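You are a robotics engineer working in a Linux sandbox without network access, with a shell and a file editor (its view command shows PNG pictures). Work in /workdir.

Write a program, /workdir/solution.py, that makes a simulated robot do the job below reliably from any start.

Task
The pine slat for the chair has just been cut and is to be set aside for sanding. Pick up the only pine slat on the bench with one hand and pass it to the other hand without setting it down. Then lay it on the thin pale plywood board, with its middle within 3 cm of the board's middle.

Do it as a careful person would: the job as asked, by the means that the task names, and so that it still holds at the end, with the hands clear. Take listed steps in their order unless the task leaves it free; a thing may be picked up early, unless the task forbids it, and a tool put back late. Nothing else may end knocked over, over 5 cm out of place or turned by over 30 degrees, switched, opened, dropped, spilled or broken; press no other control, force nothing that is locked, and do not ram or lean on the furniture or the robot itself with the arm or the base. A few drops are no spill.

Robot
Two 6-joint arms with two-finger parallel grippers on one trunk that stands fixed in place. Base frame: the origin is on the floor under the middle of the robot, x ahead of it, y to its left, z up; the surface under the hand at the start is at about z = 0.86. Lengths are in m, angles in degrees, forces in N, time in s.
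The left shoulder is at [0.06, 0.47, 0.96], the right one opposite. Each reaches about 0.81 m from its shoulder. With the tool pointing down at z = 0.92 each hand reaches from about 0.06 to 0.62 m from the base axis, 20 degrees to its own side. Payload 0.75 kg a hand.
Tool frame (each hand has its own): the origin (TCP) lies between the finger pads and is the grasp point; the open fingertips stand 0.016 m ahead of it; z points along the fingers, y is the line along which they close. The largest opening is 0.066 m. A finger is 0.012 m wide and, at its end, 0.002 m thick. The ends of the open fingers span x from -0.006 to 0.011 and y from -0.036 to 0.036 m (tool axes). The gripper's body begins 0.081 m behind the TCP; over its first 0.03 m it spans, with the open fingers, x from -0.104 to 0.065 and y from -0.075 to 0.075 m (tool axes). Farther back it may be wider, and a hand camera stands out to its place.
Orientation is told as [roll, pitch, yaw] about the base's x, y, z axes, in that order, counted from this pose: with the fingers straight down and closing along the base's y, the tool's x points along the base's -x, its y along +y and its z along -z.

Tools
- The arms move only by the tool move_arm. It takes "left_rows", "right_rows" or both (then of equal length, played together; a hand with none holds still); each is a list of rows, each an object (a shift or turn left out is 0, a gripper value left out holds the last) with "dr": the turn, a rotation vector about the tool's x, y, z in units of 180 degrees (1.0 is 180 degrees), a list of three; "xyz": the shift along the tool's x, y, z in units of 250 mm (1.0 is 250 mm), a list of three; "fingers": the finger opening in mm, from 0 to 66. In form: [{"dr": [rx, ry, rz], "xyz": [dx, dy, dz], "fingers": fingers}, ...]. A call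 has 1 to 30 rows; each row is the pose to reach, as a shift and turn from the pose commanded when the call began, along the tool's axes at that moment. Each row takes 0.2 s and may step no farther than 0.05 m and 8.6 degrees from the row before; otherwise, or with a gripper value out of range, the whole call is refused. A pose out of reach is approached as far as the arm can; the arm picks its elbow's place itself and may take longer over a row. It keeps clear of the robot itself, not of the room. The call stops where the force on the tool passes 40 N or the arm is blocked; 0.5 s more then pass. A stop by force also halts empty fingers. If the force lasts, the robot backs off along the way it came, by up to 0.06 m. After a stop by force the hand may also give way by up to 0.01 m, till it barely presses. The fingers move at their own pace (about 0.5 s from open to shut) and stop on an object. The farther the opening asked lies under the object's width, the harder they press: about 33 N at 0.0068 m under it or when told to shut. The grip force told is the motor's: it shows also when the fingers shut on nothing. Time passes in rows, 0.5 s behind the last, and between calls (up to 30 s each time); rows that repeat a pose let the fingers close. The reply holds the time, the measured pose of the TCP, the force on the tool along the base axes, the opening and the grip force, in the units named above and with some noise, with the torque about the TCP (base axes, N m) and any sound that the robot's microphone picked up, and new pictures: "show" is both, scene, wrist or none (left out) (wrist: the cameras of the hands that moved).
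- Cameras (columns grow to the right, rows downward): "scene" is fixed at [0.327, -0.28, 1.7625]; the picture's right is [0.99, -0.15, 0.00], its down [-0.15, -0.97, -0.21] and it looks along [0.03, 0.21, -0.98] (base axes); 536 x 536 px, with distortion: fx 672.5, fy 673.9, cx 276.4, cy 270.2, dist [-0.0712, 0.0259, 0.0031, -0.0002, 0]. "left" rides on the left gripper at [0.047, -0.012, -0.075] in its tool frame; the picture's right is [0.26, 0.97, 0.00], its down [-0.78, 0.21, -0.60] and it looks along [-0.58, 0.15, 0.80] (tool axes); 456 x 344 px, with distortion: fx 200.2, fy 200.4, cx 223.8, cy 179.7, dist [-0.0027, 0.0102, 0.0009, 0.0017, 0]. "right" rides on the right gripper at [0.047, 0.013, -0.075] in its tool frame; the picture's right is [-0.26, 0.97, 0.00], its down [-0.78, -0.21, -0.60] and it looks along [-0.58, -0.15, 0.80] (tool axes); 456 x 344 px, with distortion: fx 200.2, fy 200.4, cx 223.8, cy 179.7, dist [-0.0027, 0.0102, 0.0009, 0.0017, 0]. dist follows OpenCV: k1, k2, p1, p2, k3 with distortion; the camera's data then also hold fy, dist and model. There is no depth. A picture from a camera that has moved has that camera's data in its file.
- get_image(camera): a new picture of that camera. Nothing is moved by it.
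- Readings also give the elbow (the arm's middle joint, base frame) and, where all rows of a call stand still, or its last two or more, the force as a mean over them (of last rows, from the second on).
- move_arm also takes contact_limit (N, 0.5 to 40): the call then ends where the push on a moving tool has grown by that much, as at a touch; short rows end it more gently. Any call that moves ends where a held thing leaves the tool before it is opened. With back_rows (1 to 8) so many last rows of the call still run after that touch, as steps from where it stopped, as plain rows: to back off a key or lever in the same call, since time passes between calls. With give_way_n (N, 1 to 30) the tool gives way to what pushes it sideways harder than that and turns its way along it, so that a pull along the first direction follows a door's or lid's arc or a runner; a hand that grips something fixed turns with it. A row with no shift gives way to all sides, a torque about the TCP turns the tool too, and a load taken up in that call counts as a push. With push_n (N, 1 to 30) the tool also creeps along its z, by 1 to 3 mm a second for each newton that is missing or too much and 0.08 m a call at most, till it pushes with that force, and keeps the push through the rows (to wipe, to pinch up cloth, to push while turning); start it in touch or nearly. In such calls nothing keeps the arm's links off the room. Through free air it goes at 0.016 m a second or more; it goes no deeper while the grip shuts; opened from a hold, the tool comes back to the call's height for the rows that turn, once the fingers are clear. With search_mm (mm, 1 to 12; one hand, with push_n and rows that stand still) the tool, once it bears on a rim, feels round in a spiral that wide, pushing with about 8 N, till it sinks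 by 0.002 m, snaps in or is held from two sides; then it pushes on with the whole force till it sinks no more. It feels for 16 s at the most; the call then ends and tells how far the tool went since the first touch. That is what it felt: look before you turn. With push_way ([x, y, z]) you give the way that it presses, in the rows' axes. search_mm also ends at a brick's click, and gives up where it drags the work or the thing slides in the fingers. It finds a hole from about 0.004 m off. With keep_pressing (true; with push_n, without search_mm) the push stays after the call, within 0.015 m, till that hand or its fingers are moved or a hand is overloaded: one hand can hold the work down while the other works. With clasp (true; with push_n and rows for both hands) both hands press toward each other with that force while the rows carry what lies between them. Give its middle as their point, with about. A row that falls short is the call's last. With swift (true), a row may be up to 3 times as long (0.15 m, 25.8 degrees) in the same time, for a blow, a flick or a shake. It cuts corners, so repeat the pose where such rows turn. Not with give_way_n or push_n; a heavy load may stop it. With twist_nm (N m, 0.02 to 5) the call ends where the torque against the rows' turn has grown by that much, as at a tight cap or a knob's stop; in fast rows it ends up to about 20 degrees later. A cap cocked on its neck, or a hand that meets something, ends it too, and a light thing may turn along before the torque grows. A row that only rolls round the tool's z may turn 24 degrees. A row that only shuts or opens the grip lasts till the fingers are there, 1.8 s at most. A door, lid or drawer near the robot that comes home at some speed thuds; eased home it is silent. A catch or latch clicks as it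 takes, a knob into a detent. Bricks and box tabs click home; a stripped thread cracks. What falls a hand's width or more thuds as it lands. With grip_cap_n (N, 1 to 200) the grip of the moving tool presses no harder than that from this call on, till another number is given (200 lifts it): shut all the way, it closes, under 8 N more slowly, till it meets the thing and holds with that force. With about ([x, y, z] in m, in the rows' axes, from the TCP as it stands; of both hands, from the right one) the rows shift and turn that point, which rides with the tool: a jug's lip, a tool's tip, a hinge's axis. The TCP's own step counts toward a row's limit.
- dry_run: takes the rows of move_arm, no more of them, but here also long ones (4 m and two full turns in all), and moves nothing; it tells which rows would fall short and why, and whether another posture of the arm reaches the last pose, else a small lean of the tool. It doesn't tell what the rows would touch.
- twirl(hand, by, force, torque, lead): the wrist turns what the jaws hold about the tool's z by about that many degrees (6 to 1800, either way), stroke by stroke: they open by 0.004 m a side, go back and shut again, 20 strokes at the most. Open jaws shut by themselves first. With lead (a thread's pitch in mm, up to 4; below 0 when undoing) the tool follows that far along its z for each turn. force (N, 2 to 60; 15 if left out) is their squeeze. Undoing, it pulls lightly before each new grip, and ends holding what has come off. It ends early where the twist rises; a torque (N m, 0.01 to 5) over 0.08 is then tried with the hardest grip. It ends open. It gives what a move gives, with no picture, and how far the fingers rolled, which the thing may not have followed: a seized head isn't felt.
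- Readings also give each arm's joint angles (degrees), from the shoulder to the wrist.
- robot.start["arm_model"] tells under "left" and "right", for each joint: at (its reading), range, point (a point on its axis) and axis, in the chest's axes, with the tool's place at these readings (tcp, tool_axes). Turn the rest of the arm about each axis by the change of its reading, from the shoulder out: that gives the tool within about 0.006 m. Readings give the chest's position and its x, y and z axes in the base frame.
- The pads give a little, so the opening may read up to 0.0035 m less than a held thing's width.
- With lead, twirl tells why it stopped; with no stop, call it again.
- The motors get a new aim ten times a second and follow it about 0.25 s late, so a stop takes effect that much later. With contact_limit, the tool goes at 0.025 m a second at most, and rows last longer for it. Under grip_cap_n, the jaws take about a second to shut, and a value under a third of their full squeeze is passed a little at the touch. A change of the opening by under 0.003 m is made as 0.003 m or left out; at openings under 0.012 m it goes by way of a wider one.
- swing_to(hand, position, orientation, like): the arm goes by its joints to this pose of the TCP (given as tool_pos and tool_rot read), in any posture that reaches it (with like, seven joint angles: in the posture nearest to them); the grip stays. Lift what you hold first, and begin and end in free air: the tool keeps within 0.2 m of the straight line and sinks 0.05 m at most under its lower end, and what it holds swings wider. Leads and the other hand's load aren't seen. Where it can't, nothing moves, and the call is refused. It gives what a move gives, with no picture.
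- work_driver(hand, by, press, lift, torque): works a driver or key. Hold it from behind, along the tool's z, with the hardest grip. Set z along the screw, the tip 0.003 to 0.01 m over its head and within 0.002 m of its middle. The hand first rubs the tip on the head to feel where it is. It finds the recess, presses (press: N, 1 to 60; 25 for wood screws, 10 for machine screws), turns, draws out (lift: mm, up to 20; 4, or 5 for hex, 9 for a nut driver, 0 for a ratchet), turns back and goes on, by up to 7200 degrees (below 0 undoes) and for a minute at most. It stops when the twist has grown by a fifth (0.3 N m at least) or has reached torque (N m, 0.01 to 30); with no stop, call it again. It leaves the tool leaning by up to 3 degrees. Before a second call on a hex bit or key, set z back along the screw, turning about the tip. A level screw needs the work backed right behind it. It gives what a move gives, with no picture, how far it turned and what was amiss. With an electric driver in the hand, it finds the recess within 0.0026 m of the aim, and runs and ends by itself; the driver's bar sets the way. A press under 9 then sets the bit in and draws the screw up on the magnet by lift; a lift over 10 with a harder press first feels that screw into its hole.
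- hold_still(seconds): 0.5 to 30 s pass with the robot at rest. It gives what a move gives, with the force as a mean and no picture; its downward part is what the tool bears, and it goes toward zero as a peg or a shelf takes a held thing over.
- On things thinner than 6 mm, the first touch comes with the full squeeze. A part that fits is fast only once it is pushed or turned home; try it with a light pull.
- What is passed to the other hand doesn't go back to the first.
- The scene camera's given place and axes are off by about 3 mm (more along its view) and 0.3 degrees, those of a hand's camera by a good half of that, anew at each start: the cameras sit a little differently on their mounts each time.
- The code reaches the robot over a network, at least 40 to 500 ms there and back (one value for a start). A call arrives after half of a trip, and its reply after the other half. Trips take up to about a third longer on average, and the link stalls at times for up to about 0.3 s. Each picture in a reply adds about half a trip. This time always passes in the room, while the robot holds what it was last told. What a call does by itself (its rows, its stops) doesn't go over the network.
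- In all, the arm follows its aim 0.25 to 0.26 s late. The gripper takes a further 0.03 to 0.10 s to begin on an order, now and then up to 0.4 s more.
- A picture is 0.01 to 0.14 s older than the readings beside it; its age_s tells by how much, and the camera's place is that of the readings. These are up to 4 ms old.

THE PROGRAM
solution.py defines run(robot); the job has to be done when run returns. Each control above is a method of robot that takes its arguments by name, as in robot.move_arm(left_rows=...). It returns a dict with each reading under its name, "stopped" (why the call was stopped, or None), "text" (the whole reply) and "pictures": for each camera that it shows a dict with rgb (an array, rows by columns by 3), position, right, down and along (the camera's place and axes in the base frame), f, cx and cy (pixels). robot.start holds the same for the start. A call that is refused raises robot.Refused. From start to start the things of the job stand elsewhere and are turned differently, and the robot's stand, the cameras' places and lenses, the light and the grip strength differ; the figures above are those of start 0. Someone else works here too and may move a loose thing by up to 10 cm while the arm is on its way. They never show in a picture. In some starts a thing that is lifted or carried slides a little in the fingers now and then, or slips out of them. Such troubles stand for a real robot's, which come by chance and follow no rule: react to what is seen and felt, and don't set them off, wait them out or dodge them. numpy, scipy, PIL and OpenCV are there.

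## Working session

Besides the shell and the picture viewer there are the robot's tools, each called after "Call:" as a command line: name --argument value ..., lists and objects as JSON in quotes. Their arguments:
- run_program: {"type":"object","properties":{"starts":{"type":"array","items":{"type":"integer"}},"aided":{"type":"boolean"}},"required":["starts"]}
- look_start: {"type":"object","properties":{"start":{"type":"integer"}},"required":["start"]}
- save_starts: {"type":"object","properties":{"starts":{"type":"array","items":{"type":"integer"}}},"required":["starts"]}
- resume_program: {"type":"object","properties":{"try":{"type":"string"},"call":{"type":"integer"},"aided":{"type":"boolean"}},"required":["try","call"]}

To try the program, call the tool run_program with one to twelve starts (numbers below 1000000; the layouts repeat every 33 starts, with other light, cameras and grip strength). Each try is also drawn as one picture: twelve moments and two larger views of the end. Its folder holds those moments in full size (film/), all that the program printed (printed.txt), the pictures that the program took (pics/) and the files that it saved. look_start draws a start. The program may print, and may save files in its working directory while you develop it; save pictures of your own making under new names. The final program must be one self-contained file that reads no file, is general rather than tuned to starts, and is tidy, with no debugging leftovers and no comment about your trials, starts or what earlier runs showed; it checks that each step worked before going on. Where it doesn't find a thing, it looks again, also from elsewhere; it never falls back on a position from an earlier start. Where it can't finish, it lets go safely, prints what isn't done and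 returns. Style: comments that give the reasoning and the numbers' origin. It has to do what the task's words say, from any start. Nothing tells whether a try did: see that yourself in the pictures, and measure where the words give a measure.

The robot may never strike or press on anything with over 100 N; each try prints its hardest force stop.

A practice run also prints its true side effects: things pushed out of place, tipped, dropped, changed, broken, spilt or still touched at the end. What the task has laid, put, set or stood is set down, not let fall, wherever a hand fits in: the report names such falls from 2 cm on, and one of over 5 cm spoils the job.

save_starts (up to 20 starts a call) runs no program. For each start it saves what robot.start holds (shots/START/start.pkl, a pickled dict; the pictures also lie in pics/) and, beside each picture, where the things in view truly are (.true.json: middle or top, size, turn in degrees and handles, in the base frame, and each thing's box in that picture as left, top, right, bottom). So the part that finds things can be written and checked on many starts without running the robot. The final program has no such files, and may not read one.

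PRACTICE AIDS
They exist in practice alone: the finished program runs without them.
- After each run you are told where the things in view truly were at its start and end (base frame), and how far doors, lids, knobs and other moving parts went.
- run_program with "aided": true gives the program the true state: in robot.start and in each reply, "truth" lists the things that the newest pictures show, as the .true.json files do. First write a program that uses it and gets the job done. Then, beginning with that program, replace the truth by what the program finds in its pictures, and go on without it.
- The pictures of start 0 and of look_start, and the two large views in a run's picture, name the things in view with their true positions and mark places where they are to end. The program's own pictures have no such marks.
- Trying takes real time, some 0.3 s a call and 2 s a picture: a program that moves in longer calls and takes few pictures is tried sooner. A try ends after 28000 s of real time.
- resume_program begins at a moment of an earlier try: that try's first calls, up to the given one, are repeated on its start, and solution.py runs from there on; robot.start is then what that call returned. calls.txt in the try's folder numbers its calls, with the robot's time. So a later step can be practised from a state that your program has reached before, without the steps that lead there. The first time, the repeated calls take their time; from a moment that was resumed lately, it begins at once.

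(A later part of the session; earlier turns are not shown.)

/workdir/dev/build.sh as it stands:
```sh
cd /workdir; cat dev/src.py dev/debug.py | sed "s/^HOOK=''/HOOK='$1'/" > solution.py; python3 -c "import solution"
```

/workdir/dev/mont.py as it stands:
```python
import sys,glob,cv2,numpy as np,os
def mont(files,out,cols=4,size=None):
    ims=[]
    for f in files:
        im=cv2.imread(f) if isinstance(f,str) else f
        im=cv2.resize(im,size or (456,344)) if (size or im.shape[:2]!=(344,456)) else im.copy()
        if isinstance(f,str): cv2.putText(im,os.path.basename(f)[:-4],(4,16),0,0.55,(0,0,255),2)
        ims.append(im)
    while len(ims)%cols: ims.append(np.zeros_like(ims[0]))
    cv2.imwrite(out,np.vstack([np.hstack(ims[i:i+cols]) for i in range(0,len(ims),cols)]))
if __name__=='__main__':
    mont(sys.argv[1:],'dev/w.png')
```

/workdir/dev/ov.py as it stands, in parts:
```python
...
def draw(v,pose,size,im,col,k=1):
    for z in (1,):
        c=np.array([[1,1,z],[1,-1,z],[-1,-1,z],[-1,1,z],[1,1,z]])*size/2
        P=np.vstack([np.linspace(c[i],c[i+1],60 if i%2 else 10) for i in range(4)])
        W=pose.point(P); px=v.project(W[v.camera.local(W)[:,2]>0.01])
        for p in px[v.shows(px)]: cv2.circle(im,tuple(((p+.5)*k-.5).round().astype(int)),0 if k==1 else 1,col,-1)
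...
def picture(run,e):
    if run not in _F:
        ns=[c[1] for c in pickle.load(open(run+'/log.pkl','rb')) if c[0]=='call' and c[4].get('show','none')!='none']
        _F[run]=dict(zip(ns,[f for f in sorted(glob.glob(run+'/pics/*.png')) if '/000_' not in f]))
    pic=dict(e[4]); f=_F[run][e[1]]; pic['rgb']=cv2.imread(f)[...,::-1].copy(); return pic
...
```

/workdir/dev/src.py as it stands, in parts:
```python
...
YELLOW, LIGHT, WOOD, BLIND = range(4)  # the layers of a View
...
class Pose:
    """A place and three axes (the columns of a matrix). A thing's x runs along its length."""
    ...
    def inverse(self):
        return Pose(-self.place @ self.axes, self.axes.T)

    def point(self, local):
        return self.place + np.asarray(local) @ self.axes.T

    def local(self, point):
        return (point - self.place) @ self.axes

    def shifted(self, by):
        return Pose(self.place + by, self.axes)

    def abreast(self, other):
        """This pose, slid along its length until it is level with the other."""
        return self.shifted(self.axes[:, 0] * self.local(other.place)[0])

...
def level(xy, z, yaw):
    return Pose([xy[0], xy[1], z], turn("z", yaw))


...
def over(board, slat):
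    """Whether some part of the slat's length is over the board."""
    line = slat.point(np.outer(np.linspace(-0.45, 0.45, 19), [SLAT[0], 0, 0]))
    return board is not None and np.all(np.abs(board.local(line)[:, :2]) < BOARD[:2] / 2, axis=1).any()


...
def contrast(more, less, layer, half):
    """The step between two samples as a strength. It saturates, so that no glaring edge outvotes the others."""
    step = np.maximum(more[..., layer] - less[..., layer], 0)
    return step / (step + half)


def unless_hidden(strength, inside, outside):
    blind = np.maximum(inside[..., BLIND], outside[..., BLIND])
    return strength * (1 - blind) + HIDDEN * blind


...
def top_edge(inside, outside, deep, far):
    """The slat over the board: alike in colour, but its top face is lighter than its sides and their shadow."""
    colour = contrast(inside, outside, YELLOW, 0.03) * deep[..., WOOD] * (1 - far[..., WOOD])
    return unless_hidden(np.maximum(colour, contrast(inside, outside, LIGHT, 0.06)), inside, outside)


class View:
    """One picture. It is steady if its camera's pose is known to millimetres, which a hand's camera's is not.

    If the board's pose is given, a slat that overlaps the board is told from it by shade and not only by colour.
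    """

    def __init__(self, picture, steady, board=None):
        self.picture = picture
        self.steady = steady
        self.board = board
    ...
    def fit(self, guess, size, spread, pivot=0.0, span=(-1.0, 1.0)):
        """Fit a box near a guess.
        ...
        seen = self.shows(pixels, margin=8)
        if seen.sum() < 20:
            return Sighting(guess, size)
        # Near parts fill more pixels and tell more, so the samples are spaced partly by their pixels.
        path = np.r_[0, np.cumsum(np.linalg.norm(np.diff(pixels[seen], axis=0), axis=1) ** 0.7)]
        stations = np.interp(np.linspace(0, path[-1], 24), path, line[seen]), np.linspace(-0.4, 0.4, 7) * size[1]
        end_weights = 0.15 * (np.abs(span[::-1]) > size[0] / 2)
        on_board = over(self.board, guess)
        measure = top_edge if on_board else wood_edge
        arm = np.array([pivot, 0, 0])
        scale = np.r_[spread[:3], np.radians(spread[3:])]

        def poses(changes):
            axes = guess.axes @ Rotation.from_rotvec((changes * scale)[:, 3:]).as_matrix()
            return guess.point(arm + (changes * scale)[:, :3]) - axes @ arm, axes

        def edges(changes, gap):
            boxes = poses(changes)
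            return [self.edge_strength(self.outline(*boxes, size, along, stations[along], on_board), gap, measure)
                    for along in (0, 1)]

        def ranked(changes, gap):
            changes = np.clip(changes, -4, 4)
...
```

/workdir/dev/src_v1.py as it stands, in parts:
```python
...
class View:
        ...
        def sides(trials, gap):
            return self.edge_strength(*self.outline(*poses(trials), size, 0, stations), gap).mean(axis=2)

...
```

```bash
cd /workdir && grep -E "^ *(64|71|76|79|81|83|85|87|89|92|96|107|112)    (fit (left|right)|fit scene S (watch|refine<spot)|fit scene B spot|find)" runs/022_start134/trace.txt | cut -c1-200; python3 dev/ov.py 022_start134:64,71,79,81,83,85,87,89
```

```text
 64    find scene [270. 140.   9.] q0.70 sides[70.5 75. ] ends[75.6 55.5] at[506.3  35.5 864.5] 6.7
 64    fit scene B spot_board<_hspot sides[70.4 74.9] ends[75.4 56.2] d[ 0.9 -0.2  0. ] ypr[0.1 0.  0. ] at[505.4  35.5 864.5] 6.5
 64    fit scene S watch<lay_down sides[32.3 70.9] ends[30.  43.1] d[ 9.2  8.4 -1.7] ypr[-2.7 -1.   0. ] at[508.8  44.  929.1] 13.7
 71    find scene [270. 140.   9.] q0.63 sides[73.7 72.2] ends[61.5 36.6] at[514.3  35.9 864.5] 6.0
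 71    fit scene B spot_board<_hspot sides[71.7 72.1] ends[76.5 26.2] d[ 0.5 -0.5  0. ] ypr[-0.  0.  0.] at[505.9  35.1 864.5] 6.5
 71    fit scene S watch<lay_down sides[49.7 74.4] ends[30.  30.6] d[-10.4   1.5   0. ] ypr[-3.4  0.   0. ] at[500.4  27.2 879. ] 13.0
 76    find scene [270. 140.   9.] q0.73 sides[76.5 77.4] ends[76.6 58.1] at[504.   35.3 864.5] 6.5
 76    fit scene B spot_board<_hspot sides[76.4 77.4] ends[77.  57.8] d[-1.4  0.5  0. ] ypr[0.1 0.  0. ] at[504.5  35.4 864.5] 6.5
 76    fit scene S refine<spot_slat sides[53.6 86.4] ends[48.9 73.6] d[-18.5  -1.8   0. ] ypr[1. 0. 0.] at[482.8  21.3 879. ] 13.9
 79    fit left S take<pick sides[55.  78.2] ends[81.  82.1] d[-9.7 -5.2 -9.5] ypr[ 2.   0.6 -0.3] tcp[-146.9    6.3   92.1] [ -2.1 -35.8   0.5]
 81    fit left S take<pick sides[41.  82.5] ends[82.2  0. ] d[21.3  1.   2.9] ypr[0.1 1.4 0.1] tcp[-91.2   0.2  37.6] [ -0.4 -36.3   0.6]
 83    fit left S take<pick sides[60.1 74.7] ends[73.5 21.2] d[19.9  2.7 11.5] ypr[-0.5  3.3 -0.2] tcp[-76.8  -5.1  -2. ] [  0.4 -38.5  -0.3]
 85    fit left S take<pick sides[57.4 72.1] ends[72.2 17.6] d[18.5  0.5  1. ] ypr[ 0.   0.2 -0. ] tcp[-75.9  -5.   -3.4] [  0.3 -38.6   0. ]
 87    fit left S take<pick sides[61.2 73. ] ends[80.2 14.7] d[24.   0.3  3.7] ypr[-0.3  0.8 -0.1] tcp[-80.7  -3.3  -0.5] [ -0.  -39.1   1.2]
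 89    fit left S take<pick sides[63.8 80.1] ends[81.3 34.2] d[23.5 -0.   3.2] ypr[-0.2  0.3  0.1] tcp[-80.2  -3.3   3.2] [  0.1 -39.4   1.5]
 92    fit left S regard_grip<pick sides[34.6 65.2] ends[39.6 28.7] d[29.4  2.3  3.1] ypr[-0.4  9.3  1.5] tcp[-87.1  -2.4   2.5] [  2.  -44.3  -2.2]
 96    find scene [270. 140.   9.] q0.65 sides[66.6 74.1] ends[52.4 57.6] at[504.8  34.6 864.5] 8.6
 96    fit scene B spot_board<_hspot sides[68.4 75.3] ends[49.1 47.1] d[0.  0.3 0. ] ypr[0. 0. 0.] at[504.4  35.7 864.5] 6.6
 96    fit scene S watch<lay_down sides[53.7 72.6] ends[86.  34.9] d[15.   5.2 -0.6] ypr[-6.4  0.9 -0.1] at[521.4  39.5 912.8] 10.3
107    find scene [270. 140.   9.] q0.66 sides[74.9 75.2] ends[67.7 40.1] at[508.3  35.3 864.5] 5.8
107    fit scene B spot_board<_hspot sides[74.9 75.3] ends[61.1 40.5] d[ 1.7 -0.6  0. ] ypr[-0.4  0.   0. ] at[506.2  35.3 864.5] 6.1
107    fit scene S watch<lay_down sides[52.2 76.7] ends[46.8 29.6] d[3.5 5.7 0. ] ypr[-1.6  0.   0. ] at[509.2  34.8 879. ] 14.8
112    find scene [270. 140.   9.] q0.71 sides[74.3 76.8] ends[71.2 54. ] at[508.1  35.7 864.5] 5.1
112    fit scene B spot_board<_hspot sides[75.1 77.4] ends[67.2 53.2] d[0.8 0.2 0. ] ypr[-0.1  0.   0. ] at[507.   35.5 864.5] 6.0
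112    fit scene S refine<spot_slat sides[52.8 85.9] ends[30.  61.9] d[-8.6 -0.5  0. ] ypr[0.1 0.  0. ] at[501.   32.1 879. ] 14.9
```

View /workdir/dev/w.png

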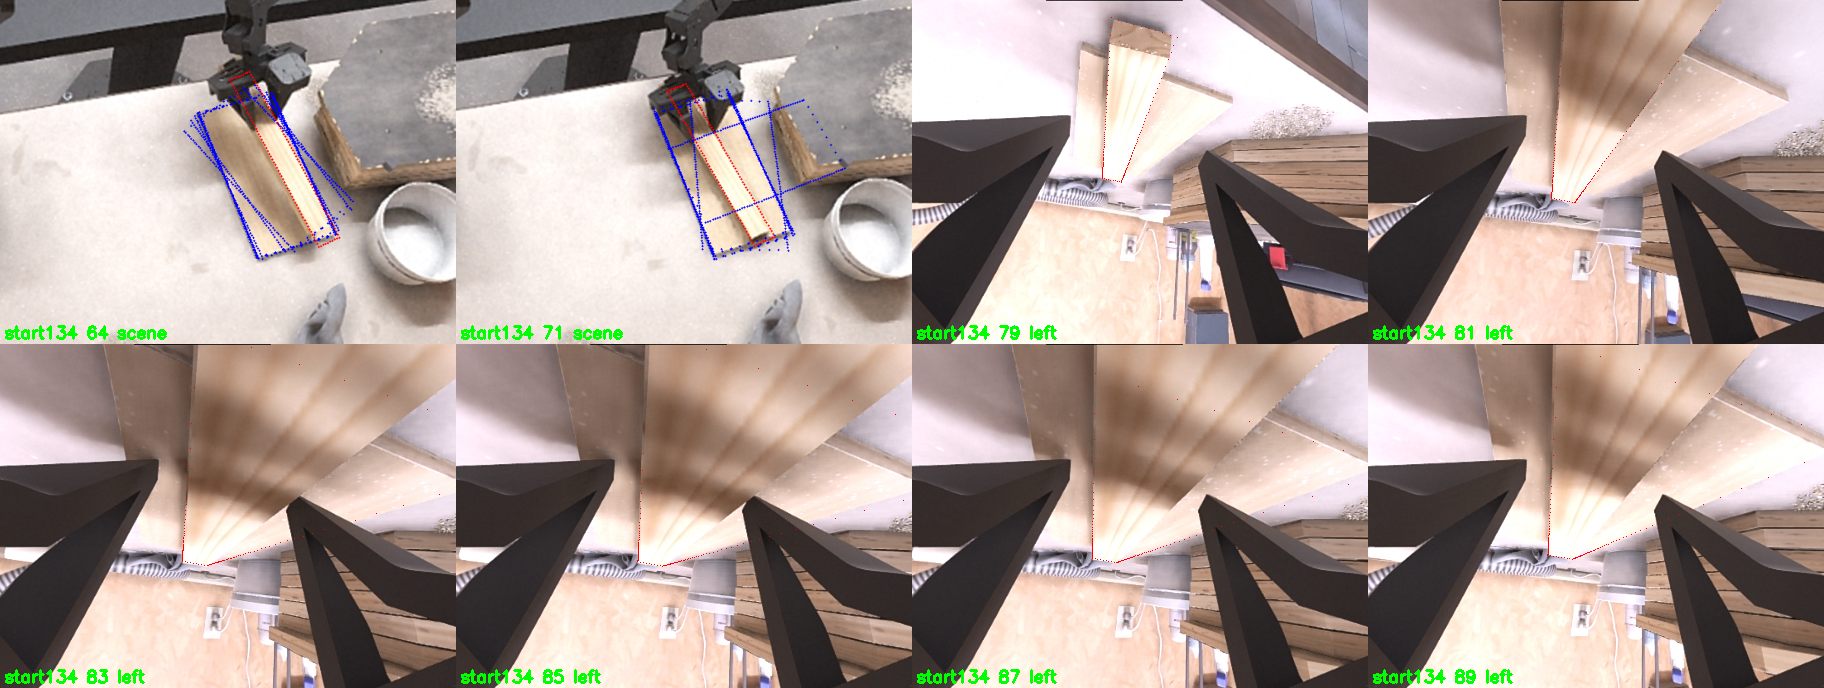

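```bash
cd /workdir && cat dev/t14.py; cat > dev/t22.py <<'EOF'
# true error of every placing (at the opening of the fingers), along and across the slat
import sys,pickle,glob,os
import numpy as np
R=[]
for run in sorted(glob.glob('runs/*')):
    if not os.path.exists(run+'/log.pkl') or int(run[5:8])<int(sys.argv[1]): continue
    log=pickle.load(open(run+'/log.pkl','rb')); S=B=None; prev=''
    for e in log:
        if e[0]!='call': continue
        for t in e[5].get('truth') or []:
            if 'pine slat' in t['name']: S=t
            if 'plywood shim' in t['name']: B=t
        if e[3]=='let_go<lay_down' and prev!=e[3] and S and B:
            d=(np.array(S['centre'])-B['centre'])[:2]*1000; a=np.radians(S['yaw']); u=np.array([np.cos(a),np.sin(a)]); u*=np.sign(u[0])
            R.append((np.linalg.norm(d),d@u,d@[-u[1],u[0]],run[5:],e[1]))
        prev=e[3]
A=np.array([r[:3] for r in R]); print(len(R),'pct',np.percentile(A[:,0],[50,75,90,95,100]).round(1),'mean',A[:,1:].mean(0).round(1),'sd',A[:,1:].std(0).round(1))
for r in sorted(R,reverse=True)[:10]: print('%.0f along %.0f across %.0f'%r[:3],*r[3:])
EOF
python3 dev/t22.py 12
```

```text
import sys,pickle,glob; sys.path.insert(0,'dev')
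import numpy as np
np.set_printoptions(precision=0,suppress=True,linewidth=200)
rows=[]
for run in sorted(glob.glob('runs/*')):
    if int(run[5:8])<int(sys.argv[1]): continue
    log=pickle.load(open(run+'/log.pkl','rb')); calls={c[1]:c for c in log if c[0]=='call'}
    for e in log:
        if e[0]!='fit' or not e[3].startswith('watch'): continue
        c=calls[e[1]]; t=c[5].get('truth') or []
        s=[x for x in t if 'pine slat' in x['name']]
        if not s: continue
        A=e[10][1]; 
        rows.append((e[12][0],run[5:],e[1],e[2],'sides',e[11]*100,'ends',e[12]*100,'err',(e[10][0]-s[0]['centre'])@A*1000,'guess err',(e[5][0]-s[0]['centre'])@A*1000,'z',s[0]['centre'][2]))
for r in sorted(rows,key=lambda r:r[0]): print(*r[1:])
68 pct [ 7.2 10.  13.4 17.8 23. ] mean [ 0.4 -5.2] sd [6.5 4. ]
23 along -22 across -8 022_start134 73
19 along 15 across -12 019_start98 119
19 along 7 across -18 016_start73 55
18 along -18 across -0 020_start129 81
16 along -16 across -0 012_start105 44
14 along -9 across -11 012_start101 42
13 along 11 across -8 021_start142 54
13 along -12 across -7 012_start104 48
13 along -2 across -13 013_start113 48
13 along 13 across -2 016_start117 49
```

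```bash
cd /workdir && cat > dev/t23.py <<'EOF'
# close fits on the board, redone in sequence under variants of the edge measure
import sys,pickle,glob,os; sys.path.insert(0,'dev')
import cv2,numpy as np
import src
from src import *
from ov import picture
from multiprocessing import Pool
np.set_printoptions(precision=0,suppress=True,linewidth=200)
cv2.setNumThreads(1)
old=src.top_edge
def sym(w,cw=1.0):
    def m(inside,outside,deep,far):
        colour = cw*contrast(inside, outside, YELLOW, 0.03) * deep[..., WOOD] * (1 - far[..., WOOD])
        shade=contrast(inside, outside, LIGHT, 0.06)+w*contrast(outside, inside, LIGHT, 0.06)
        return unless_hidden(np.maximum(colour, shade), inside, outside)
    return m
V=[old,sym(0.8),sym(1.0)]
def one(run):
    if not os.path.exists(run+'/log.pkl'): return []
    log=pickle.load(open(run+'/log.pkl','rb')); out=[]; B=None; prev=[None]*len(V)
    for e in log:
        if e[0]=='call':
            for t in e[5].get('truth') or []:
                if 'plywood shim' in t['name']: B=level(t['centre'],.8645,t['yaw']+90)
        if e[0]!='fit' or e[3]!='take<pick' or B is None: continue
        g=Pose(*e[5])
        if not over(B,g): continue
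        v=View(picture(run,e),False,B); a=np.array([e[8],0,0]); o=f"{run[5:]:13s}{e[1]:4d} {'S' if e[7][1]>.01 else ' '}"
        for i,m in enumerate(V):
            src.top_edge=m; gg=g if e[7][1]>.01 or prev[i] is None else prev[i]
            f=v.fit(gg,e[6],e[7],e[8],e[9]); d=gg.inverse()@f.pose; prev[i]=f.pose if e[7][1]>.01 else f.pose.abreast(gg)
            o+=' | %2.0f %2.0f y%3.0f z%3.0f p%2.0f'%(*(f.sides*100),*((d.point(a)-a)[1:]*1000),Rotation.from_matrix(d.axes).as_euler('ZYX',degrees=True)[1])
        out.append(o)
    return out
with Pool(2) as p: print('\n'.join(sum(p.map(one,sorted(sum((glob.glob('runs/'+g) for g in sys.argv[1].split(',')),[])),1),[])))
EOF
time python3 dev/t23.py '01[6-9]*,02*'
```

```text
016_start25    51 S | 65 84 y 21 z  7 p-3 | 65 84 y 21 z  7 p-3 | 65 85 y 21 z  7 p-4
016_start25    58 S | 65 85 y 21 z  7 p-3 | 65 85 y 21 z  7 p-3 | 65 85 y 21 z  7 p-4
016_start25    65 S | 60 85 y 22 z  8 p-2 | 60 84 y 22 z  8 p-3 | 60 84 y 21 z  9 p-3
016_start25    67   | 41 84 y  5 z -6 p 0 | 50 84 y  5 z -6 p 0 | 52 83 y  5 z -6 p 1
016_start25    74 S | 65 85 y 22 z  6 p-4 | 65 85 y 22 z  6 p-3 | 66 85 y 21 z  7 p-3
016_start25    81 S | 60 85 y 23 z  8 p-3 | 60 84 y 22 z  8 p-3 | 60 85 y 22 z  9 p-3
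016_start25    83   | 45 84 y  5 z -5 p 0 | 52 84 y  5 z -6 p 1 | 54 84 y  5 z -6 p 1
016_start25    90 S | 60 84 y 21 z  8 p-2 | 60 84 y 21 z  7 p-3 | 60 84 y 21 z  8 p-3
016_start25    92   | 60 83 y  5 z -4 p-1 | 60 84 y  5 z -3 p-1 | 60 84 y  5 z -4 p-1
016_start25    99 S | 60 85 y 23 z  8 p-3 | 60 85 y 23 z  8 p-3 | 60 85 y 22 z  9 p-3
016_start25   101   | 46 83 y  5 z -5 p 0 | 51 83 y  5 z -5 p 1 | 52 83 y  5 z -5 p 0
016_start73    61 S | 64 90 y 29 z -9 p 4 | 64 90 y 29 z -9 p 4 | 64 90 y 29 z -8 p 3
016_start73    68 S | 64 90 y 30 z-10 p 4 | 63 90 y 30 z -9 p 4 | 67 75 y 17 z  5 p 8
016_start73    75 S | 67 90 y 29 z -9 p 3 | 67 90 y 29 z -9 p 3 | 67 90 y 29 z -9 p 4
016_start73    82 S | 60 89 y 29 z -9 p 3 | 60 89 y 29 z -8 p 4 | 64 78 y 16 z  8 p 5
016_start73    89 S | 64 90 y 31 z-10 p 4 | 64 90 y 30 z -9 p 4 | 66 76 y 18 z  6 p 9
016_start73    96 S | 58 89 y 30 z -9 p 4 | 59 64 y 13 z 16 p 9 | 86 47 y-11 z-13 p 2
016_start73   103 S | 63 90 y 29 z -9 p 4 | 63 90 y 28 z -9 p 4 | 63 89 y 26 z -5 p 4
018_start103   60 S | 75 80 y-13 z -5 p 3 | 75 80 y-13 z -5 p 3 | 75 80 y-13 z -5 p 3
018_start103   62   | 68 78 y  4 z 26 p 6 | 69 77 y  4 z  4 p-2 | 74 77 y  4 z  5 p-2
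018_start103   64   | 61 75 y -3 z 11 p 3 | 70 81 y -4 z  2 p 0 | 74 81 y -4 z  2 p-0
018_start103   66   | 61 75 y -1 z  5 p 1 | 69 80 y -3 z  2 p-0 | 72 80 y -3 z  2 p-0
018_start103   68   | 66 88 y-12 z 30 p 1 | 68 79 y -1 z -0 p-0 | 70 80 y -1 z  0 p-0
018_start103   70   | 70 86 y -5 z -0 p-0 | 69 80 y -0 z  0 p-0 | 72 80 y  0 z -0 p 0
018_start103   72   | 71 87 y -3 z-11 p-2 | 71 78 y  1 z -0 p-0 | 76 79 y  1 z -0 p-0
018_start103   74   | 34 64 y -1 z  3 p 1 | 70 78 y -1 z  0 p 0 | 73 78 y -1 z -0 p 0
018_start119   60 S | 71 87 y  2 z -4 p 2 | 71 87 y  2 z -4 p 2 | 71 87 y  2 z -4 p 2
018_start119   62   | 66 86 y  2 z 29 p 9 | 65 81 y -1 z -1 p-0 | 68 81 y -1 z -0 p-0
018_start119   64   | 65 85 y -1 z  1 p 0 | 63 86 y -1 z  1 p 0 | 66 86 y -1 z  0 p 0
018_start119   66   | 62 86 y  0 z 19 p 7 | 68 86 y -1 z  1 p 1 | 68 86 y -1 z  0 p 1
018_start119   68   | 61 85 y -0 z 17 p 7 | 75 86 y -1 z  2 p 1 | 75 86 y -1 z  2 p 1
018_start119   70   | 60 85 y -0 z  8 p 3 | 75 86 y -1 z  3 p 2 | 75 86 y -1 z  2 p 1
018_start119   72   | 51 84 y  2 z  3 p 2 | 77 85 y  1 z -2 p 0 | 77 85 y  1 z -2 p 0
018_start119   74   | 26 28 y -1 z -6 p-5 | 74 86 y  0 z -1 p-2 | 74 86 y -0 z -1 p-1
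018_start122   60 S | 67 67 y  4 z -3 p-2 | 67 68 y  4 z -2 p-2 | 67 68 y  4 z -2 p-2
018_start122   62   | 58 70 y -0 z 25 p 9 | 65 75 y -4 z -0 p 1 | 71 76 y -4 z -0 p 1
018_start122   64   | 58 76 y -0 z  6 p 2 | 64 75 y -1 z -1 p 0 | 68 76 y -1 z -1 p 0
018_start122   66   | 51 75 y -0 z 13 p 2 | 64 73 y -1 z -0 p-1 | 70 73 y -1 z  1 p-0
018_start122   68   | 53 71 y -1 z 17 p 2 | 71 77 y -1 z -1 p 0 | 71 77 y -1 z -2 p-1
018_start122   70   | 45 69 y -1 z 14 p 2 | 76 79 y -3 z -1 p-0 | 76 79 y -2 z -2 p-0
018_start122   72   | 54 74 y  3 z -4 p 0 | 78 80 y  3 z  1 p 1 | 78 80 y  3 z  1 p 1
018_start123   61 S | 63 83 y 12 z  1 p-0 | 63 83 y 12 z  1 p-0 | 63 83 y 12 z  1 p-1
018_start123   63   | 88 88 y -7 z 39 p10 | 75 81 y-13 z 40 p10 | 81 83 y-11 z 40 p11
018_start123   65   | 87 90 y -4 z 14 p 2 | 81 90 y -4 z 20 p 1 | 85 91 y -3 z 16 p 2
018_start123   67   | 88 91 y -7 z 29 p 5 | 82 90 y -2 z 30 p 5 | 72 90 y -5 z 32 p 4
018_start123   69   | 87 88 y -9 z 31 p 5 | 80 88 y  0 z 32 p 5 | 82 90 y -1 z 36 p 4
018_start123   71   | 82 89 y-10 z 34 p 6 | 79 91 y  4 z 38 p 5 | 80 90 y  4 z 37 p 5
018_start123   73   | 85 86 y -3 z 15 p 3 | 72 90 y -0 z 16 p 2 | 77 90 y  1 z 16 p 2
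018_start123   75   | 83 83 y -2 z 12 p 2 | 72 88 y  5 z 12 p 2 | 72 84 y  5 z 12 p 2
018_start123   77   | 83 86 y -3 z 10 p 2 | 74 87 y  4 z  9 p 1 | 76 93 y -7 z  7 p 3
018_start123   79   | 82 78 y -8 z 24 p 4 | 51 61 y -2 z 26 p 3 | 67 68 y  7 z 28 p 2
018_start123   81   | 68 69 y -1 z  4 p 1 | 58 83 y -1 z  5 p 1 | 59 84 y  1 z  4 p 1
018_start123   83   | 71 68 y -1 z  1 p 0 | 60 86 y -1 z  1 p 0 | 58 87 y  1 z  1 p 0
018_start123   85   | 70 68 y  0 z  0 p 0 | 61 89 y  1 z  0 p 0 | 61 88 y  0 z -0 p 0
018_start123   87   | 72 68 y  1 z  1 p 0 | 61 89 y  1 z  1 p 0 | 59 87 y -1 z  1 p-0
018_start123   89   | 72 68 y  1 z  0 p 0 | 64 89 y  1 z  0 p 0 | 62 89 y  1 z  0 p-0
018_start123   91   | 71 67 y  0 z  0 p 0 | 59 90 y  0 z  0 p-0 | 63 88 y -0 z -0 p 0
018_start123   93   | 73 70 y -1 z  1 p 0 | 62 88 y  1 z  1 p 0 | 61 89 y  1 z  1 p 0
018_start126   70 S | 71 82 y 28 z -9 p 2 | 71 83 y 28 z -9 p 2 | 71 83 y 28 z -9 p 2
018_start126   72   | 86 90 y -9 z 37 p12 | 84 90 y-11 z 36 p12 | 79 73 y-12 z 38 p10
018_start126   74   | 87 91 y -4 z 14 p 3 | 86 91 y -2 z 14 p 3 | 83 89 y -4 z 14 p 5
018_start126   76   | 87 88 y -8 z 33 p 6 | 86 90 y-11 z 32 p 6 | 83 91 y -6 z 34 p 6
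018_start126   78   | 87 85 y -7 z 23 p 4 | 84 86 y -8 z 22 p 6 | 88 93 y -6 z 40 p-2
018_start126   80   | 84 86 y -7 z 18 p 5 | 80 84 y -6 z 17 p 3 | 74 90 y  1 z 20 p 2
018_start126   82   | 82 85 y -5 z 14 p 3 | 82 84 y -2 z 14 p 2 | 80 89 y  4 z 19 p 1
018_start126   84   | 83 89 y -7 z  6 p 1 | 81 88 y -5 z  6 p 1 | 75 86 y  2 z  7 p 1
018_start126   86   | 83 89 y  0 z  0 p 0 | 82 88 y -0 z  0 p-0 | 75 88 y  1 z  0 p-0
018_start25     8 S | 58 30 y-39 z 30 p-0 | 54 49 y -1 z 31 p-5 | 55 58 y -0 z 26 p-2
018_start25    64 S | 67 79 y-13 z  4 p-3 | 66 79 y-13 z  4 p-3 | 67 79 y-13 z  4 p-3
018_start25    66   | 51 83 y  4 z -3 p 1 | 64 83 y  4 z -3 p 1 | 67 83 y  4 z -3 p 1
018_start25    68   | 55 69 y -2 z 19 p 7 | 57 68 y -1 z 19 p 7 | 61 74 y-17 z 24 p 7
018_start25    70   | 61 80 y -2 z  1 p 1 | 63 77 y -5 z  1 p 1 | 60 91 y -0 z -1 p 1
018_start25    72   | 64 79 y-15 z 13 p 4 | 63 82 y-14 z 13 p 3 | 66 92 y -8 z 14 p 2
018_start25    74   | 70 89 y-17 z 21 p 3 | 72 91 y-16 z 21 p 3 | 73 90 y-14 z 21 p 3
018_start25    76   | 68 87 y-17 z  9 p 1 | 67 90 y-13 z  9 p 1 | 69 90 y-12 z  9 p 1
018_start25    78   | 69 89 y-13 z  8 p 1 | 70 89 y-17 z  7 p 1 | 69 90 y-15 z  8 p 1
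018_start73   103 S | 74 84 y 13 z-13 p 6 | 74 84 y 13 z-13 p 6 | 74 84 y 13 z-13 p 6
018_start73   105   | 66 68 y -5 z  8 p-1 | 75 75 y -5 z  8 p-1 | 77 78 y -5 z  8 p-1
018_start73   107   | 63 71 y -0 z -0 p-0 | 71 76 y -0 z -0 p-0 | 75 81 y -0 z  1 p-2
018_start73   109   | 68 74 y  1 z  1 p-1 | 65 81 y -7 z 28 p 6 | 67 76 y -7 z 25 p 8
018_start98    69 S | 68 84 y -4 z-10 p 3 | 68 83 y -4 z-10 p 3 | 68 83 y -4 z-10 p 3
018_start98    71   | 41 84 y  2 z  4 p 1 | 61 84 y  1 z  5 p 1 | 69 84 y  2 z  5 p 1
019_start119   63 S | 68 86 y  1 z -4 p-1 | 68 86 y  1 z -3 p-1 | 68 86 y  1 z -3 p-1
019_start119   65   | 54 83 y -1 z  0 p 0 | 67 83 y -1 z -1 p 0 | 70 83 y -1 z -1 p 0
019_start119   67   | 65 76 y  0 z  0 p 0 | 68 80 y  0 z  1 p 0 | 70 81 y  0 z  1 p 0
019_start122   52 S | 71 79 y  4 z -4 p-2 | 72 79 y  4 z -4 p-1 | 71 78 y  4 z -4 p-2
019_start122   54   | 57 61 y -4 z  1 p 1 | 68 70 y -4 z  1 p 1 | 71 72 y -4 z  1 p 1
019_start122   56   | 50 66 y -1 z -0 p-0 | 64 73 y -1 z -0 p 0 | 68 73 y -1 z -0 p 0
019_start122   58   | 59 62 y  1 z -0 p 0 | 64 70 y  1 z -0 p 0 | 66 74 y  1 z -1 p 0
019_start126   72 S | 71 87 y 27 z-11 p 4 | 71 87 y 27 z-10 p 4 | 72 86 y 26 z-10 p 2
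019_start126   74   | 54 71 y -3 z  3 p 0 | 68 73 y -3 z  4 p 0 | 71 74 y -3 z  3 p 1
019_start126   76   | 65 59 y -1 z  2 p 0 | 74 69 y -1 z  1 p 0 | 78 72 y -1 z  1 p 0
019_start25    63 S | 63 82 y-11 z  3 p-3 | 63 82 y-12 z  4 p-3 | 63 82 y-11 z  3 p-3
019_start25    65   | 45 84 y  3 z -2 p 0 | 57 84 y  3 z -2 p 0 | 60 84 y  3 z -2 p 1
019_start25    67   | 61 73 y -0 z -0 p 1 | 64 75 y -0 z -0 p 1 | 66 75 y -0 z -0 p 0
019_start73    81 S | 71 87 y 21 z-10 p 3 | 70 87 y 21 z-10 p 3 | 70 87 y 21 z-10 p 3
019_start73    83   | 59 76 y -2 z  5 p-0 | 67 78 y -2 z  5 p-0 | 70 79 y -2 z  5 p-0
019_start73    85   | 65 68 y  1 z  1 p 0 | 72 76 y  1 z  1 p 0 | 76 79 y  1 z  1 p 0
019_start98    84 S | 69 84 y -4 z-10 p 3 | 69 84 y -4 z-10 p 3 | 69 84 y -4 z-10 p 3
019_start98    86   | 42 84 y  1 z  4 p-0 | 60 84 y  1 z  4 p 0 | 65 84 y  1 z  4 p 0
019_start98    88   | 45 77 y  1 z  2 p 1 | 53 77 y  1 z  1 p 0 | 56 77 y  1 z  1 p 0
020_start128   33 S | 66 78 y 10 z-20 p 4 | 65 79 y 11 z-20 p 4 | 65 79 y 11 z-22 p 4
020_start128   51 S | 69 85 y 13 z-16 p 2 | 69 85 y 13 z-17 p 2 | 69 86 y 13 z-16 p 2
020_start128   53   | 70 77 y -2 z  7 p-1 | 73 77 y -2 z  8 p-1 | 76 77 y -2 z  8 p-1
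020_start128   55   | 74 79 y -0 z -0 p 0 | 74 79 y -0 z -0 p 0 | 77 78 y -0 z -0 p 0
020_start128   57   | 65 75 y  1 z  0 p-0 | 73 75 y  1 z  0 p-0 | 80 75 y  1 z  0 p-0
020_start128   59   | 65 73 y  0 z  0 p-0 | 71 73 y  0 z  0 p-0 | 79 73 y  0 z  0 p-0
020_start128   93 S | 61 82 y 23 z -5 p 1 | 62 80 y 22 z -4 p-1 | 62 80 y 22 z -4 p-1
020_start128   95   | 55 69 y -1 z  0 p 0 | 66 74 y -1 z  0 p 2 | 68 77 y -1 z -0 p 2
020_start128   97   | 62 61 y  0 z  1 p 1 | 67 71 y  0 z  0 p 1 | 71 75 y  0 z  0 p 1
020_start129   61 S | 73 80 y -4 z  3 p-2 | 73 80 y -4 z  3 p-2 | 73 80 y -4 z  3 p-2
020_start129   63   | 67 69 y  1 z -3 p 1 | 73 76 y  1 z -4 p 1 | 74 78 y  1 z -4 p 1
020_start129   65   | 52 59 y -1 z -0 p-0 | 67 71 y -1 z -0 p-0 | 70 75 y -1 z -0 p-0
020_start130   75 S | 89 71 y -3 z -3 p 5 | 89 71 y -3 z -3 p 5 | 89 71 y -3 z -3 p 5
020_start130   77   | 86 72 y -2 z  4 p-0 | 86 73 y -2 z  4 p-0 | 86 74 y -2 z  4 p-1
020_start130   79   | 77 60 y -1 z  1 p-1 | 77 69 y -1 z  1 p-1 | 77 74 y -1 z  1 p-1
020_start131   69 S | 82 68 y -1 z 18 p 0 | 82 68 y -1 z 18 p-0 | 82 68 y -1 z 18 p 0
020_start131   71   | 82 76 y -3 z -5 p 1 | 82 76 y -3 z -5 p 1 | 82 76 y -3 z -5 p 1
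020_start131   73   | 69 78 y  2 z -1 p 0 | 68 78 y  2 z -1 p 0 | 69 78 y  2 z -1 p 0
020_start132   26 S | 71 80 y-11 z 10 p-4 | 71 80 y-11 z 10 p-4 | 71 81 y-11 z 10 p-4
020_start132   28   | 72 81 y  2 z -6 p 0 | 72 81 y  2 z -6 p 0 | 73 81 y  2 z -5 p 0
020_start132   30   | 63 73 y  0 z -2 p 1 | 75 73 y  0 z -2 p 1 | 81 73 y  0 z -2 p 1
020_start133   34 S | 65 83 y  4 z  7 p-2 | 65 84 y  4 z  6 p-3 | 65 84 y  4 z  6 p-2
020_start133   43 S | 70 82 y -2 z  5 p-3 | 70 83 y -2 z  5 p-3 | 70 83 y -2 z  6 p-3
020_start133   45   | 74 68 y -3 z -2 p-0 | 71 70 y -3 z -3 p-0 | 72 70 y -3 z -3 p-0
020_start133   47   | 77 68 y -2 z -0 p-1 | 77 68 y -2 z -0 p-1 | 77 69 y -2 z -0 p-1
020_start133   77 S | 71 85 y -4 z -0 p 1 | 76 84 y -6 z -2 p 4 | 76 84 y -6 z -2 p 4
020_start133   79   | 56 84 y  3 z  0 p-0 | 74 82 y  3 z  2 p-0 | 79 82 y  3 z  1 p-0
020_start133   81   | 60 79 y  0 z  1 p-0 | 70 74 y  0 z  2 p-1 | 75 70 y  0 z  2 p-1
020_start98    77 S | 66 74 y -8 z-10 p 0 | 66 74 y -8 z-10 p 0 | 66 74 y -9 z-10 p 0
020_start98    79   | 43 79 y  1 z  5 p 2 | 60 79 y  1 z  5 p 2 | 65 78 y  1 z  5 p 2
020_start98    81   | 54 68 y  1 z  2 p 0 | 63 72 y  1 z  2 p 0 | 66 73 y  0 z  1 p 0
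022_start134   79 S | 55 78 y -5 z -9 p 1 | 55 78 y -5 z -9 p 1 | 55 78 y -5 z-10 p 1
022_start134   81   | 41 82 y  1 z  3 p 1 | 61 82 y  1 z  4 p 1 | 67 82 y  1 z  4 p 1
022_start134   83   | 60 75 y  3 z 12 p 3 | 36 73 y  1 z  3 p 1 | 60 75 y  1 z  1 p 0
022_start134   85   | 57 72 y  0 z  1 p 0 | 58 76 y  2 z 10 p 1 | 60 75 y  0 z -0 p-0
022_start134   87   | 61 73 y  0 z  4 p 1 | 62 78 y  0 z  3 p 3 | 61 78 y -1 z  1 p-0
022_start134   89   | 64 80 y -0 z  3 p 0 | 65 80 y -0 z  3 p 1 | 58 76 y -0 z -0 p-0
real	0m35.562s
user	1m5.852s
sys	0m1.823s
```

```bash
cd /workdir && cp dev/src.py dev/src_v6.py && python3 - <<'EOF'
s=open('dev/src.py').read()
def rep(a,b):
    global s
    assert s.count(a)==1,(s.count(a),a)
    s=s.replace(a,b)
rep("""class View:
""","""def close_edge(inside, outside, deep, far):
    \"\"\"The same from the gripping hand, whose shadow may as well leave the slat darker than the board.\"\"\"
    darker = unless_hidden(contrast(outside, inside, LIGHT, 0.06), inside, outside)
    return np.maximum(top_edge(inside, outside, deep, far), darker)


class View:
""")
rep("""        measure = top_edge if on_board else wood_edge
""","""        close = guess.local(self.camera.place)[2] < 0.095  # the camera is 0.11 up at the first look, then 0.075
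        measure = wood_edge if not on_board else close_edge if close else top_edge
""")
open('dev/src.py','w').write(s)
EOF
cat > dev/t24.py <<'EOF'
# regard_grip fits over the board: old source against the present one
import sys,pickle,glob,os; sys.path.insert(0,'dev')
import cv2,numpy as np
import src,src_v6
from src import *
from ov import picture
from multiprocessing import Pool
np.set_printoptions(precision=1,suppress=True,linewidth=200)
cv2.setNumThreads(1)
def one(run):
    if not os.path.exists(run+'/log.pkl'): return []
    log=pickle.load(open(run+'/log.pkl','rb')); out=[]; S=None
    for e in log:
        if e[0]=='call':
            r=e[5]
            for t in r.get('truth') or []:
                if 'pine slat' in t['name']: S=t
        if e[0]!='fit' or not e[3].startswith('regard') or not e[4].get('board'): continue
        pic=picture(run,e); b=e[4]['board']; F=[]
        if not over(Pose(*b),Pose(*e[5])): continue
        for m in (src_v6,src):
            v=m.View(pic,False,m.Pose(*b)); F.append(v.fit(m.Pose(*e[5]),e[6],e[7],e[8],e[9]))
        o,f=F; d=o.pose.inverse()@f.pose; a=np.array([e[8],0,0]); tl=[np.degrees(np.arcsin(x.pose.axes[2,0])) for x in F]
        out.append((o.sides.min(),f.sides.min(),abs(tl[0]-tl[1]),f"{run[5:]} {e[1]} {e[3][12:]} old{o.sides*100} new{f.sides*100} d{(d.point(a)-a)*1000} tilt old {tl[0]:.1f} new {tl[1]:.1f} true {S and S['tilt']}"))
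    return out
with Pool(2) as p: R=sum(p.map(one,sorted(sum((glob.glob('runs/'+g) for g in sys.argv[1].split(',')),[])),1),[])
A=np.array([r[:3] for r in R]); print(len(R),np.percentile(A,[0,5,25,50,90,100],axis=0).T*100)
for r in sorted(R,key=lambda r:-r[2])[:14]: print(r[3])
EOF
time python3 dev/t24.py '01[6-9]*,02*'
```

```text
135 [[  34.1   52.2   56.2   60.5   69.    74.2]
 [  53.    68.8   76.9   78.7   81.7   84.6]
 [   0.5    4.8   18.    54.1  120.7 1931.9]]
020_start128 101 pick old[64.8 65.9] new[59.5 90.2] d[17.5  2.1 -4.3] tilt old -1.5 new -20.8 true 0
018_start123 43 hand_over old[34.1 72.2] new[72.2 78.3] d[-20.8  -1.2  -8.8] tilt old -3.0 new 0.4 true 1
017_start126 39 hand_over old[49.1 64.7] new[85.5 78. ] d[-15.3  -1.1  -6.1] tilt old -1.0 new 1.8 true None
020_start132 35 hand_over old[58.6 68.7] new[82.9 77.7] d[-24.9  -1.2  -2.7] tilt old -1.0 new 0.9 true 1
019_start122 31 hand_over old[56.6 52.3] new[85.5 76.6] d[-19.8   0.6  -2.4] tilt old -6.1 new -4.3 true 4
022_start134 92 pick old[34.6 65.2] new[53.  58.3] d[-4.6  0.2  1.8] tilt old -11.8 new -10.2 true 15
018_start122 18 hand_over old[66.1 72. ] new[83.4 79.2] d[-21.7  -0.6  -1.6] tilt old -0.9 new 0.5 true 4
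020_start133 51 pick old[58.4 61.9] new[78.  75.7] d[-24.1   0.2  -1.3] tilt old 3.0 new 4.4 true 3
018_start98 33 hand_over old[54.4 66.3] new[81.4 82.3] d[-23.8  -0.6  -1.6] tilt old -1.4 new -0.0 true 2
018_start126 39 hand_over old[53.2 68.6] new[77.6 80.1] d[-25.9  -1.1  -1.8] tilt old -1.4 new -0.1 true 2
020_start133 85 pick old[53.9 60.4] new[77.5 70.3] d[-9.9 -0.7 -2.1] tilt old -1.8 new -0.6 true 1
019_start98 46 hand_over old[63.4 58. ] new[83.8 78.3] d[-19.9   0.9  -1.3] tilt old 2.3 new 3.6 true 1
017_start122 18 hand_over old[64.6 69.3] new[84.3 77.7] d[-21.1  -0.3  -1.2] tilt old -1.1 new 0.1 true None
017_start122 30 hand_over old[64.2 68.7] new[84.9 78.1] d[-20.8  -0.2  -1.1] tilt old -1.0 new 0.3 true None
real	0m24.353s
user	0m46.377s
sys	0m1.329s
```

```bash
cd /workdir && cat > dev/t25.py <<'EOF'
import sys,pickle,glob; sys.path.insert(0,'dev')
import cv2,numpy as np, src, src_v6
from src import *
from ov import picture,draw
from mont import mont
ims=[]
for a in sys.argv[1:]:
    r,n=a.split(':'); run=sorted(glob.glob(f'runs/{r}*'))[-1]
    e=[e for e in pickle.load(open(run+'/log.pkl','rb')) if e[0]=='fit' and e[1]==int(n)][-1]; pic=picture(run,e); b=e[4]['board']; im=pic['rgb'][...,::-1].copy()
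    for m,col in ((src_v6,(255,0,0)),(src,(0,0,255))):
        v=m.View(pic,False,m.Pose(*b)); f=v.fit(m.Pose(*e[5]),e[6],e[7],e[8],e[9]); draw(v,f.pose,e[6],im,col)
    ims.append(im)
mont(ims,'dev/w.png',cols=4)
EOF
python3 dev/t25.py 020_start128:101 018_start123:43 022_start134:92 020_start133:51
```

```text
(no output)
```

View /workdir/dev/w.png

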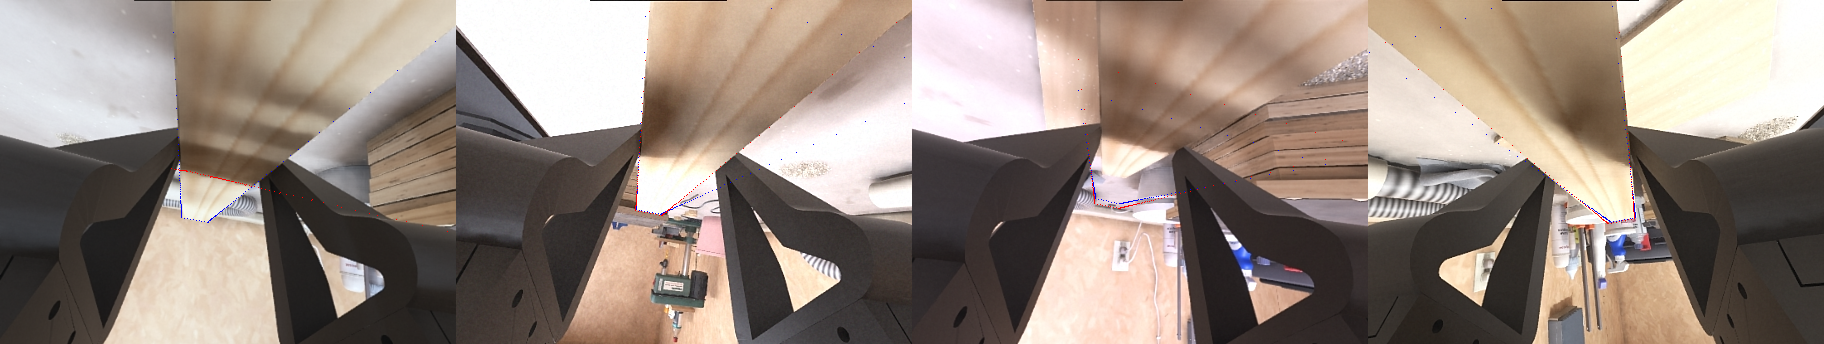

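```bash
cd /workdir && python3 - <<'EOF'
s=open('dev/src.py').read()
def rep(a,b):
    global s
    assert s.count(a)==1,(s.count(a),a)
    s=s.replace(a,b)
rep("""        measure = wood_edge if not on_board else close_edge if close else top_edge
""","""        measures = (close_side if close else top_edge, top_edge) if on_board else (wood_edge, wood_edge)
""")
rep("""def close_edge(inside, outside, deep, far):
    \"\"\"The same from the gripping hand, whose shadow may as well leave the slat darker than the board.\"\"\"
""","""def close_side(inside, outside, deep, far):
    \"\"\"Its side from the gripping hand, whose shadow may as well leave the slat darker than the board.\"\"\"
""")
rep("""                    for along in (0, 1)]

        def ranked""","""                    for along, measure in enumerate(measures)]

        def ranked""")
open('dev/src.py','w').write(s)
EOF
python3 dev/t24.py '01[6-9]*,02*' | head -12
cat > dev/t26.py <<'EOF'
# approach fits on the board redone from the logged guess: old source against the present one
import sys,pickle,glob,os; sys.path.insert(0,'dev')
import cv2,numpy as np
import src,src_v6
from src import *
from ov import picture
from multiprocessing import Pool
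cv2.setNumThreads(1)
def one(run):
    if not os.path.exists(run+'/log.pkl'): return []
    log=pickle.load(open(run+'/log.pkl','rb')); out=[]; B=None; prev=[None]*2; rng=np.random.default_rng(0)
    for e in log:
        if e[0]=='call':
            for t in e[5].get('truth') or []:
                if 'plywood shim' in t['name']: B=level(t['centre'],.8645,t['yaw']+90)
        if e[0]!='fit' or e[3]!='take<pick' or B is None or e[7][1]>.01: continue
        g=Pose(*e[5])
        if not over(B,g): continue
        a=np.array([e[8],0,0]); pic=picture(run,e); vs=[m.View(pic,False,B) for m in (src_v6,src)]
        ref=vs[1].fit(g,e[6],e[7],e[8],e[9]).pose.abreast(g)
        for k in range(4):
            gg=ref.shifted(ref.axes@(rng.normal(size=3)*[.005,.004,.004])); o=[]
            for v in vs:
                f=v.fit(gg,e[6],e[7],e[8],e[9]); d=ref.inverse()@f.pose.abreast(gg); o+=[np.linalg.norm((d.point(a)-a)[1:]),f.sides.min()]
            out.append(o+[run[5:],e[1]])
    return out
with Pool(2) as p: R=sum(p.map(one,sorted(sum((glob.glob('runs/'+g) for g in sys.argv[1].split(',')),[])),1),[])
A=np.array([r[:4] for r in R]); print(len(A),'off>5mm old',(A[:,0]>.005).sum(),'new',(A[:,2]>.005).sum(),'weak old',(A[:,1]<.38).sum(),'new',(A[:,3]<.38).sum())
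print([r[4:] for r in R if r[2]>.005])
EOF
python3 dev/t26.py '019*,02*'
```

```text
135 [[  34.1   52.2   56.2   60.5   69.    74.2]
 [  58.6   69.7   76.8   78.7   81.8   84.6]
 [   0.5    3.6   17.3   53.8  122.  1926.1]]
018_start73 113 pick old[54.3 84.8] new[68.9 69.8] d[-12.1  -1.9  -6.4] tilt old -23.4 new -4.1 true 0
022_start134 92 pick old[34.6 65.2] new[67.4 73.6] d[-28.3  -1.2 -19.2] tilt old -11.8 new -17.0 true 15
018_start123 43 hand_over old[34.1 72.2] new[72.3 78.1] d[-20.8  -1.2  -8.9] tilt old -3.0 new 0.5 true 1
017_start126 39 hand_over old[49.1 64.7] new[85.6 78. ] d[-15.   -1.1  -6. ] tilt old -1.0 new 1.8 true None
020_start132 35 hand_over old[58.6 68.7] new[83.1 77.7] d[-24.9  -1.1  -2.7] tilt old -1.0 new 0.9 true 1
019_start122 31 hand_over old[56.6 52.3] new[85.5 76.7] d[-19.8   0.7  -2.4] tilt old -6.1 new -4.3 true 4
018_start98 33 hand_over old[54.4 66.3] new[81.3 82.3] d[-23.8  -0.5  -1.5] tilt old -1.4 new 0.0 true 2
020_start133 51 pick old[58.4 61.9] new[78.2 75.3] d[-23.2   0.2  -1.2] tilt old 3.0 new 4.4 true 3
018_start122 18 hand_over old[66.1 72. ] new[83.3 79.3] d[-21.7  -0.6  -1.6] tilt old -0.9 new 0.4 true 4
152 off>5mm old 5 new 0 weak old 2 new 0
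[]
```

```bash
cd /workdir && cp dev/src.py dev/src_v7.py && sh dev/build.sh "slip1 slip2|repick slat|slip2" && cat dev/res.py | head -30
```

```text
import sys,glob,pickle,re,numpy as np
lo=int(sys.argv[1]); hi=int(sys.argv[2]) if len(sys.argv)>2 else 9999
for run in sorted(glob.glob('runs/*')):
    if not lo<=int(run.split('/')[1].split('_')[0])<=hi: continue
    tr=open(run+'/trace.txt').read().splitlines()
    log=pickle.load(open(run+'/log.pkl','rb')); calls=[e for e in log if e[0]=='call']
    t=calls[-1][5].get('truth') or []; o=''
    s=[x for x in t if 'pine slat' in x['name']]; b=[x for x in t if 'plywood shim' in x['name']]
    if s and b: o=f"true {((np.array(s[0]['centre'])-b[0]['centre'])*1000).round(0)} askew {(s[0]['yaw']-b[0]['yaw'])%180-90:.0f} tilt {s[0]['tilt']}"
    f=[l for l in tr if ' find ' in l][-2:]; q=[re.search(r'q([\d.]+)',l).group(1) for l in f]
    F=max(np.linalg.norm(c[5][h+'_contact_force']) for c in calls for h in('left','right'))
    stops=[f"{c[1]}:{c[5]['stopped'][-60:] if 'changed by as much' not in c[5]['stopped'] else 'touch'}" for c in calls if c[5]['stopped']]
    print(run[5:],len(calls),'calls',o,'q',q,'Fmax %.0f'%F,stops,[l[:70] for l in tr if l.startswith(('Setback','Not done','Done'))])
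```

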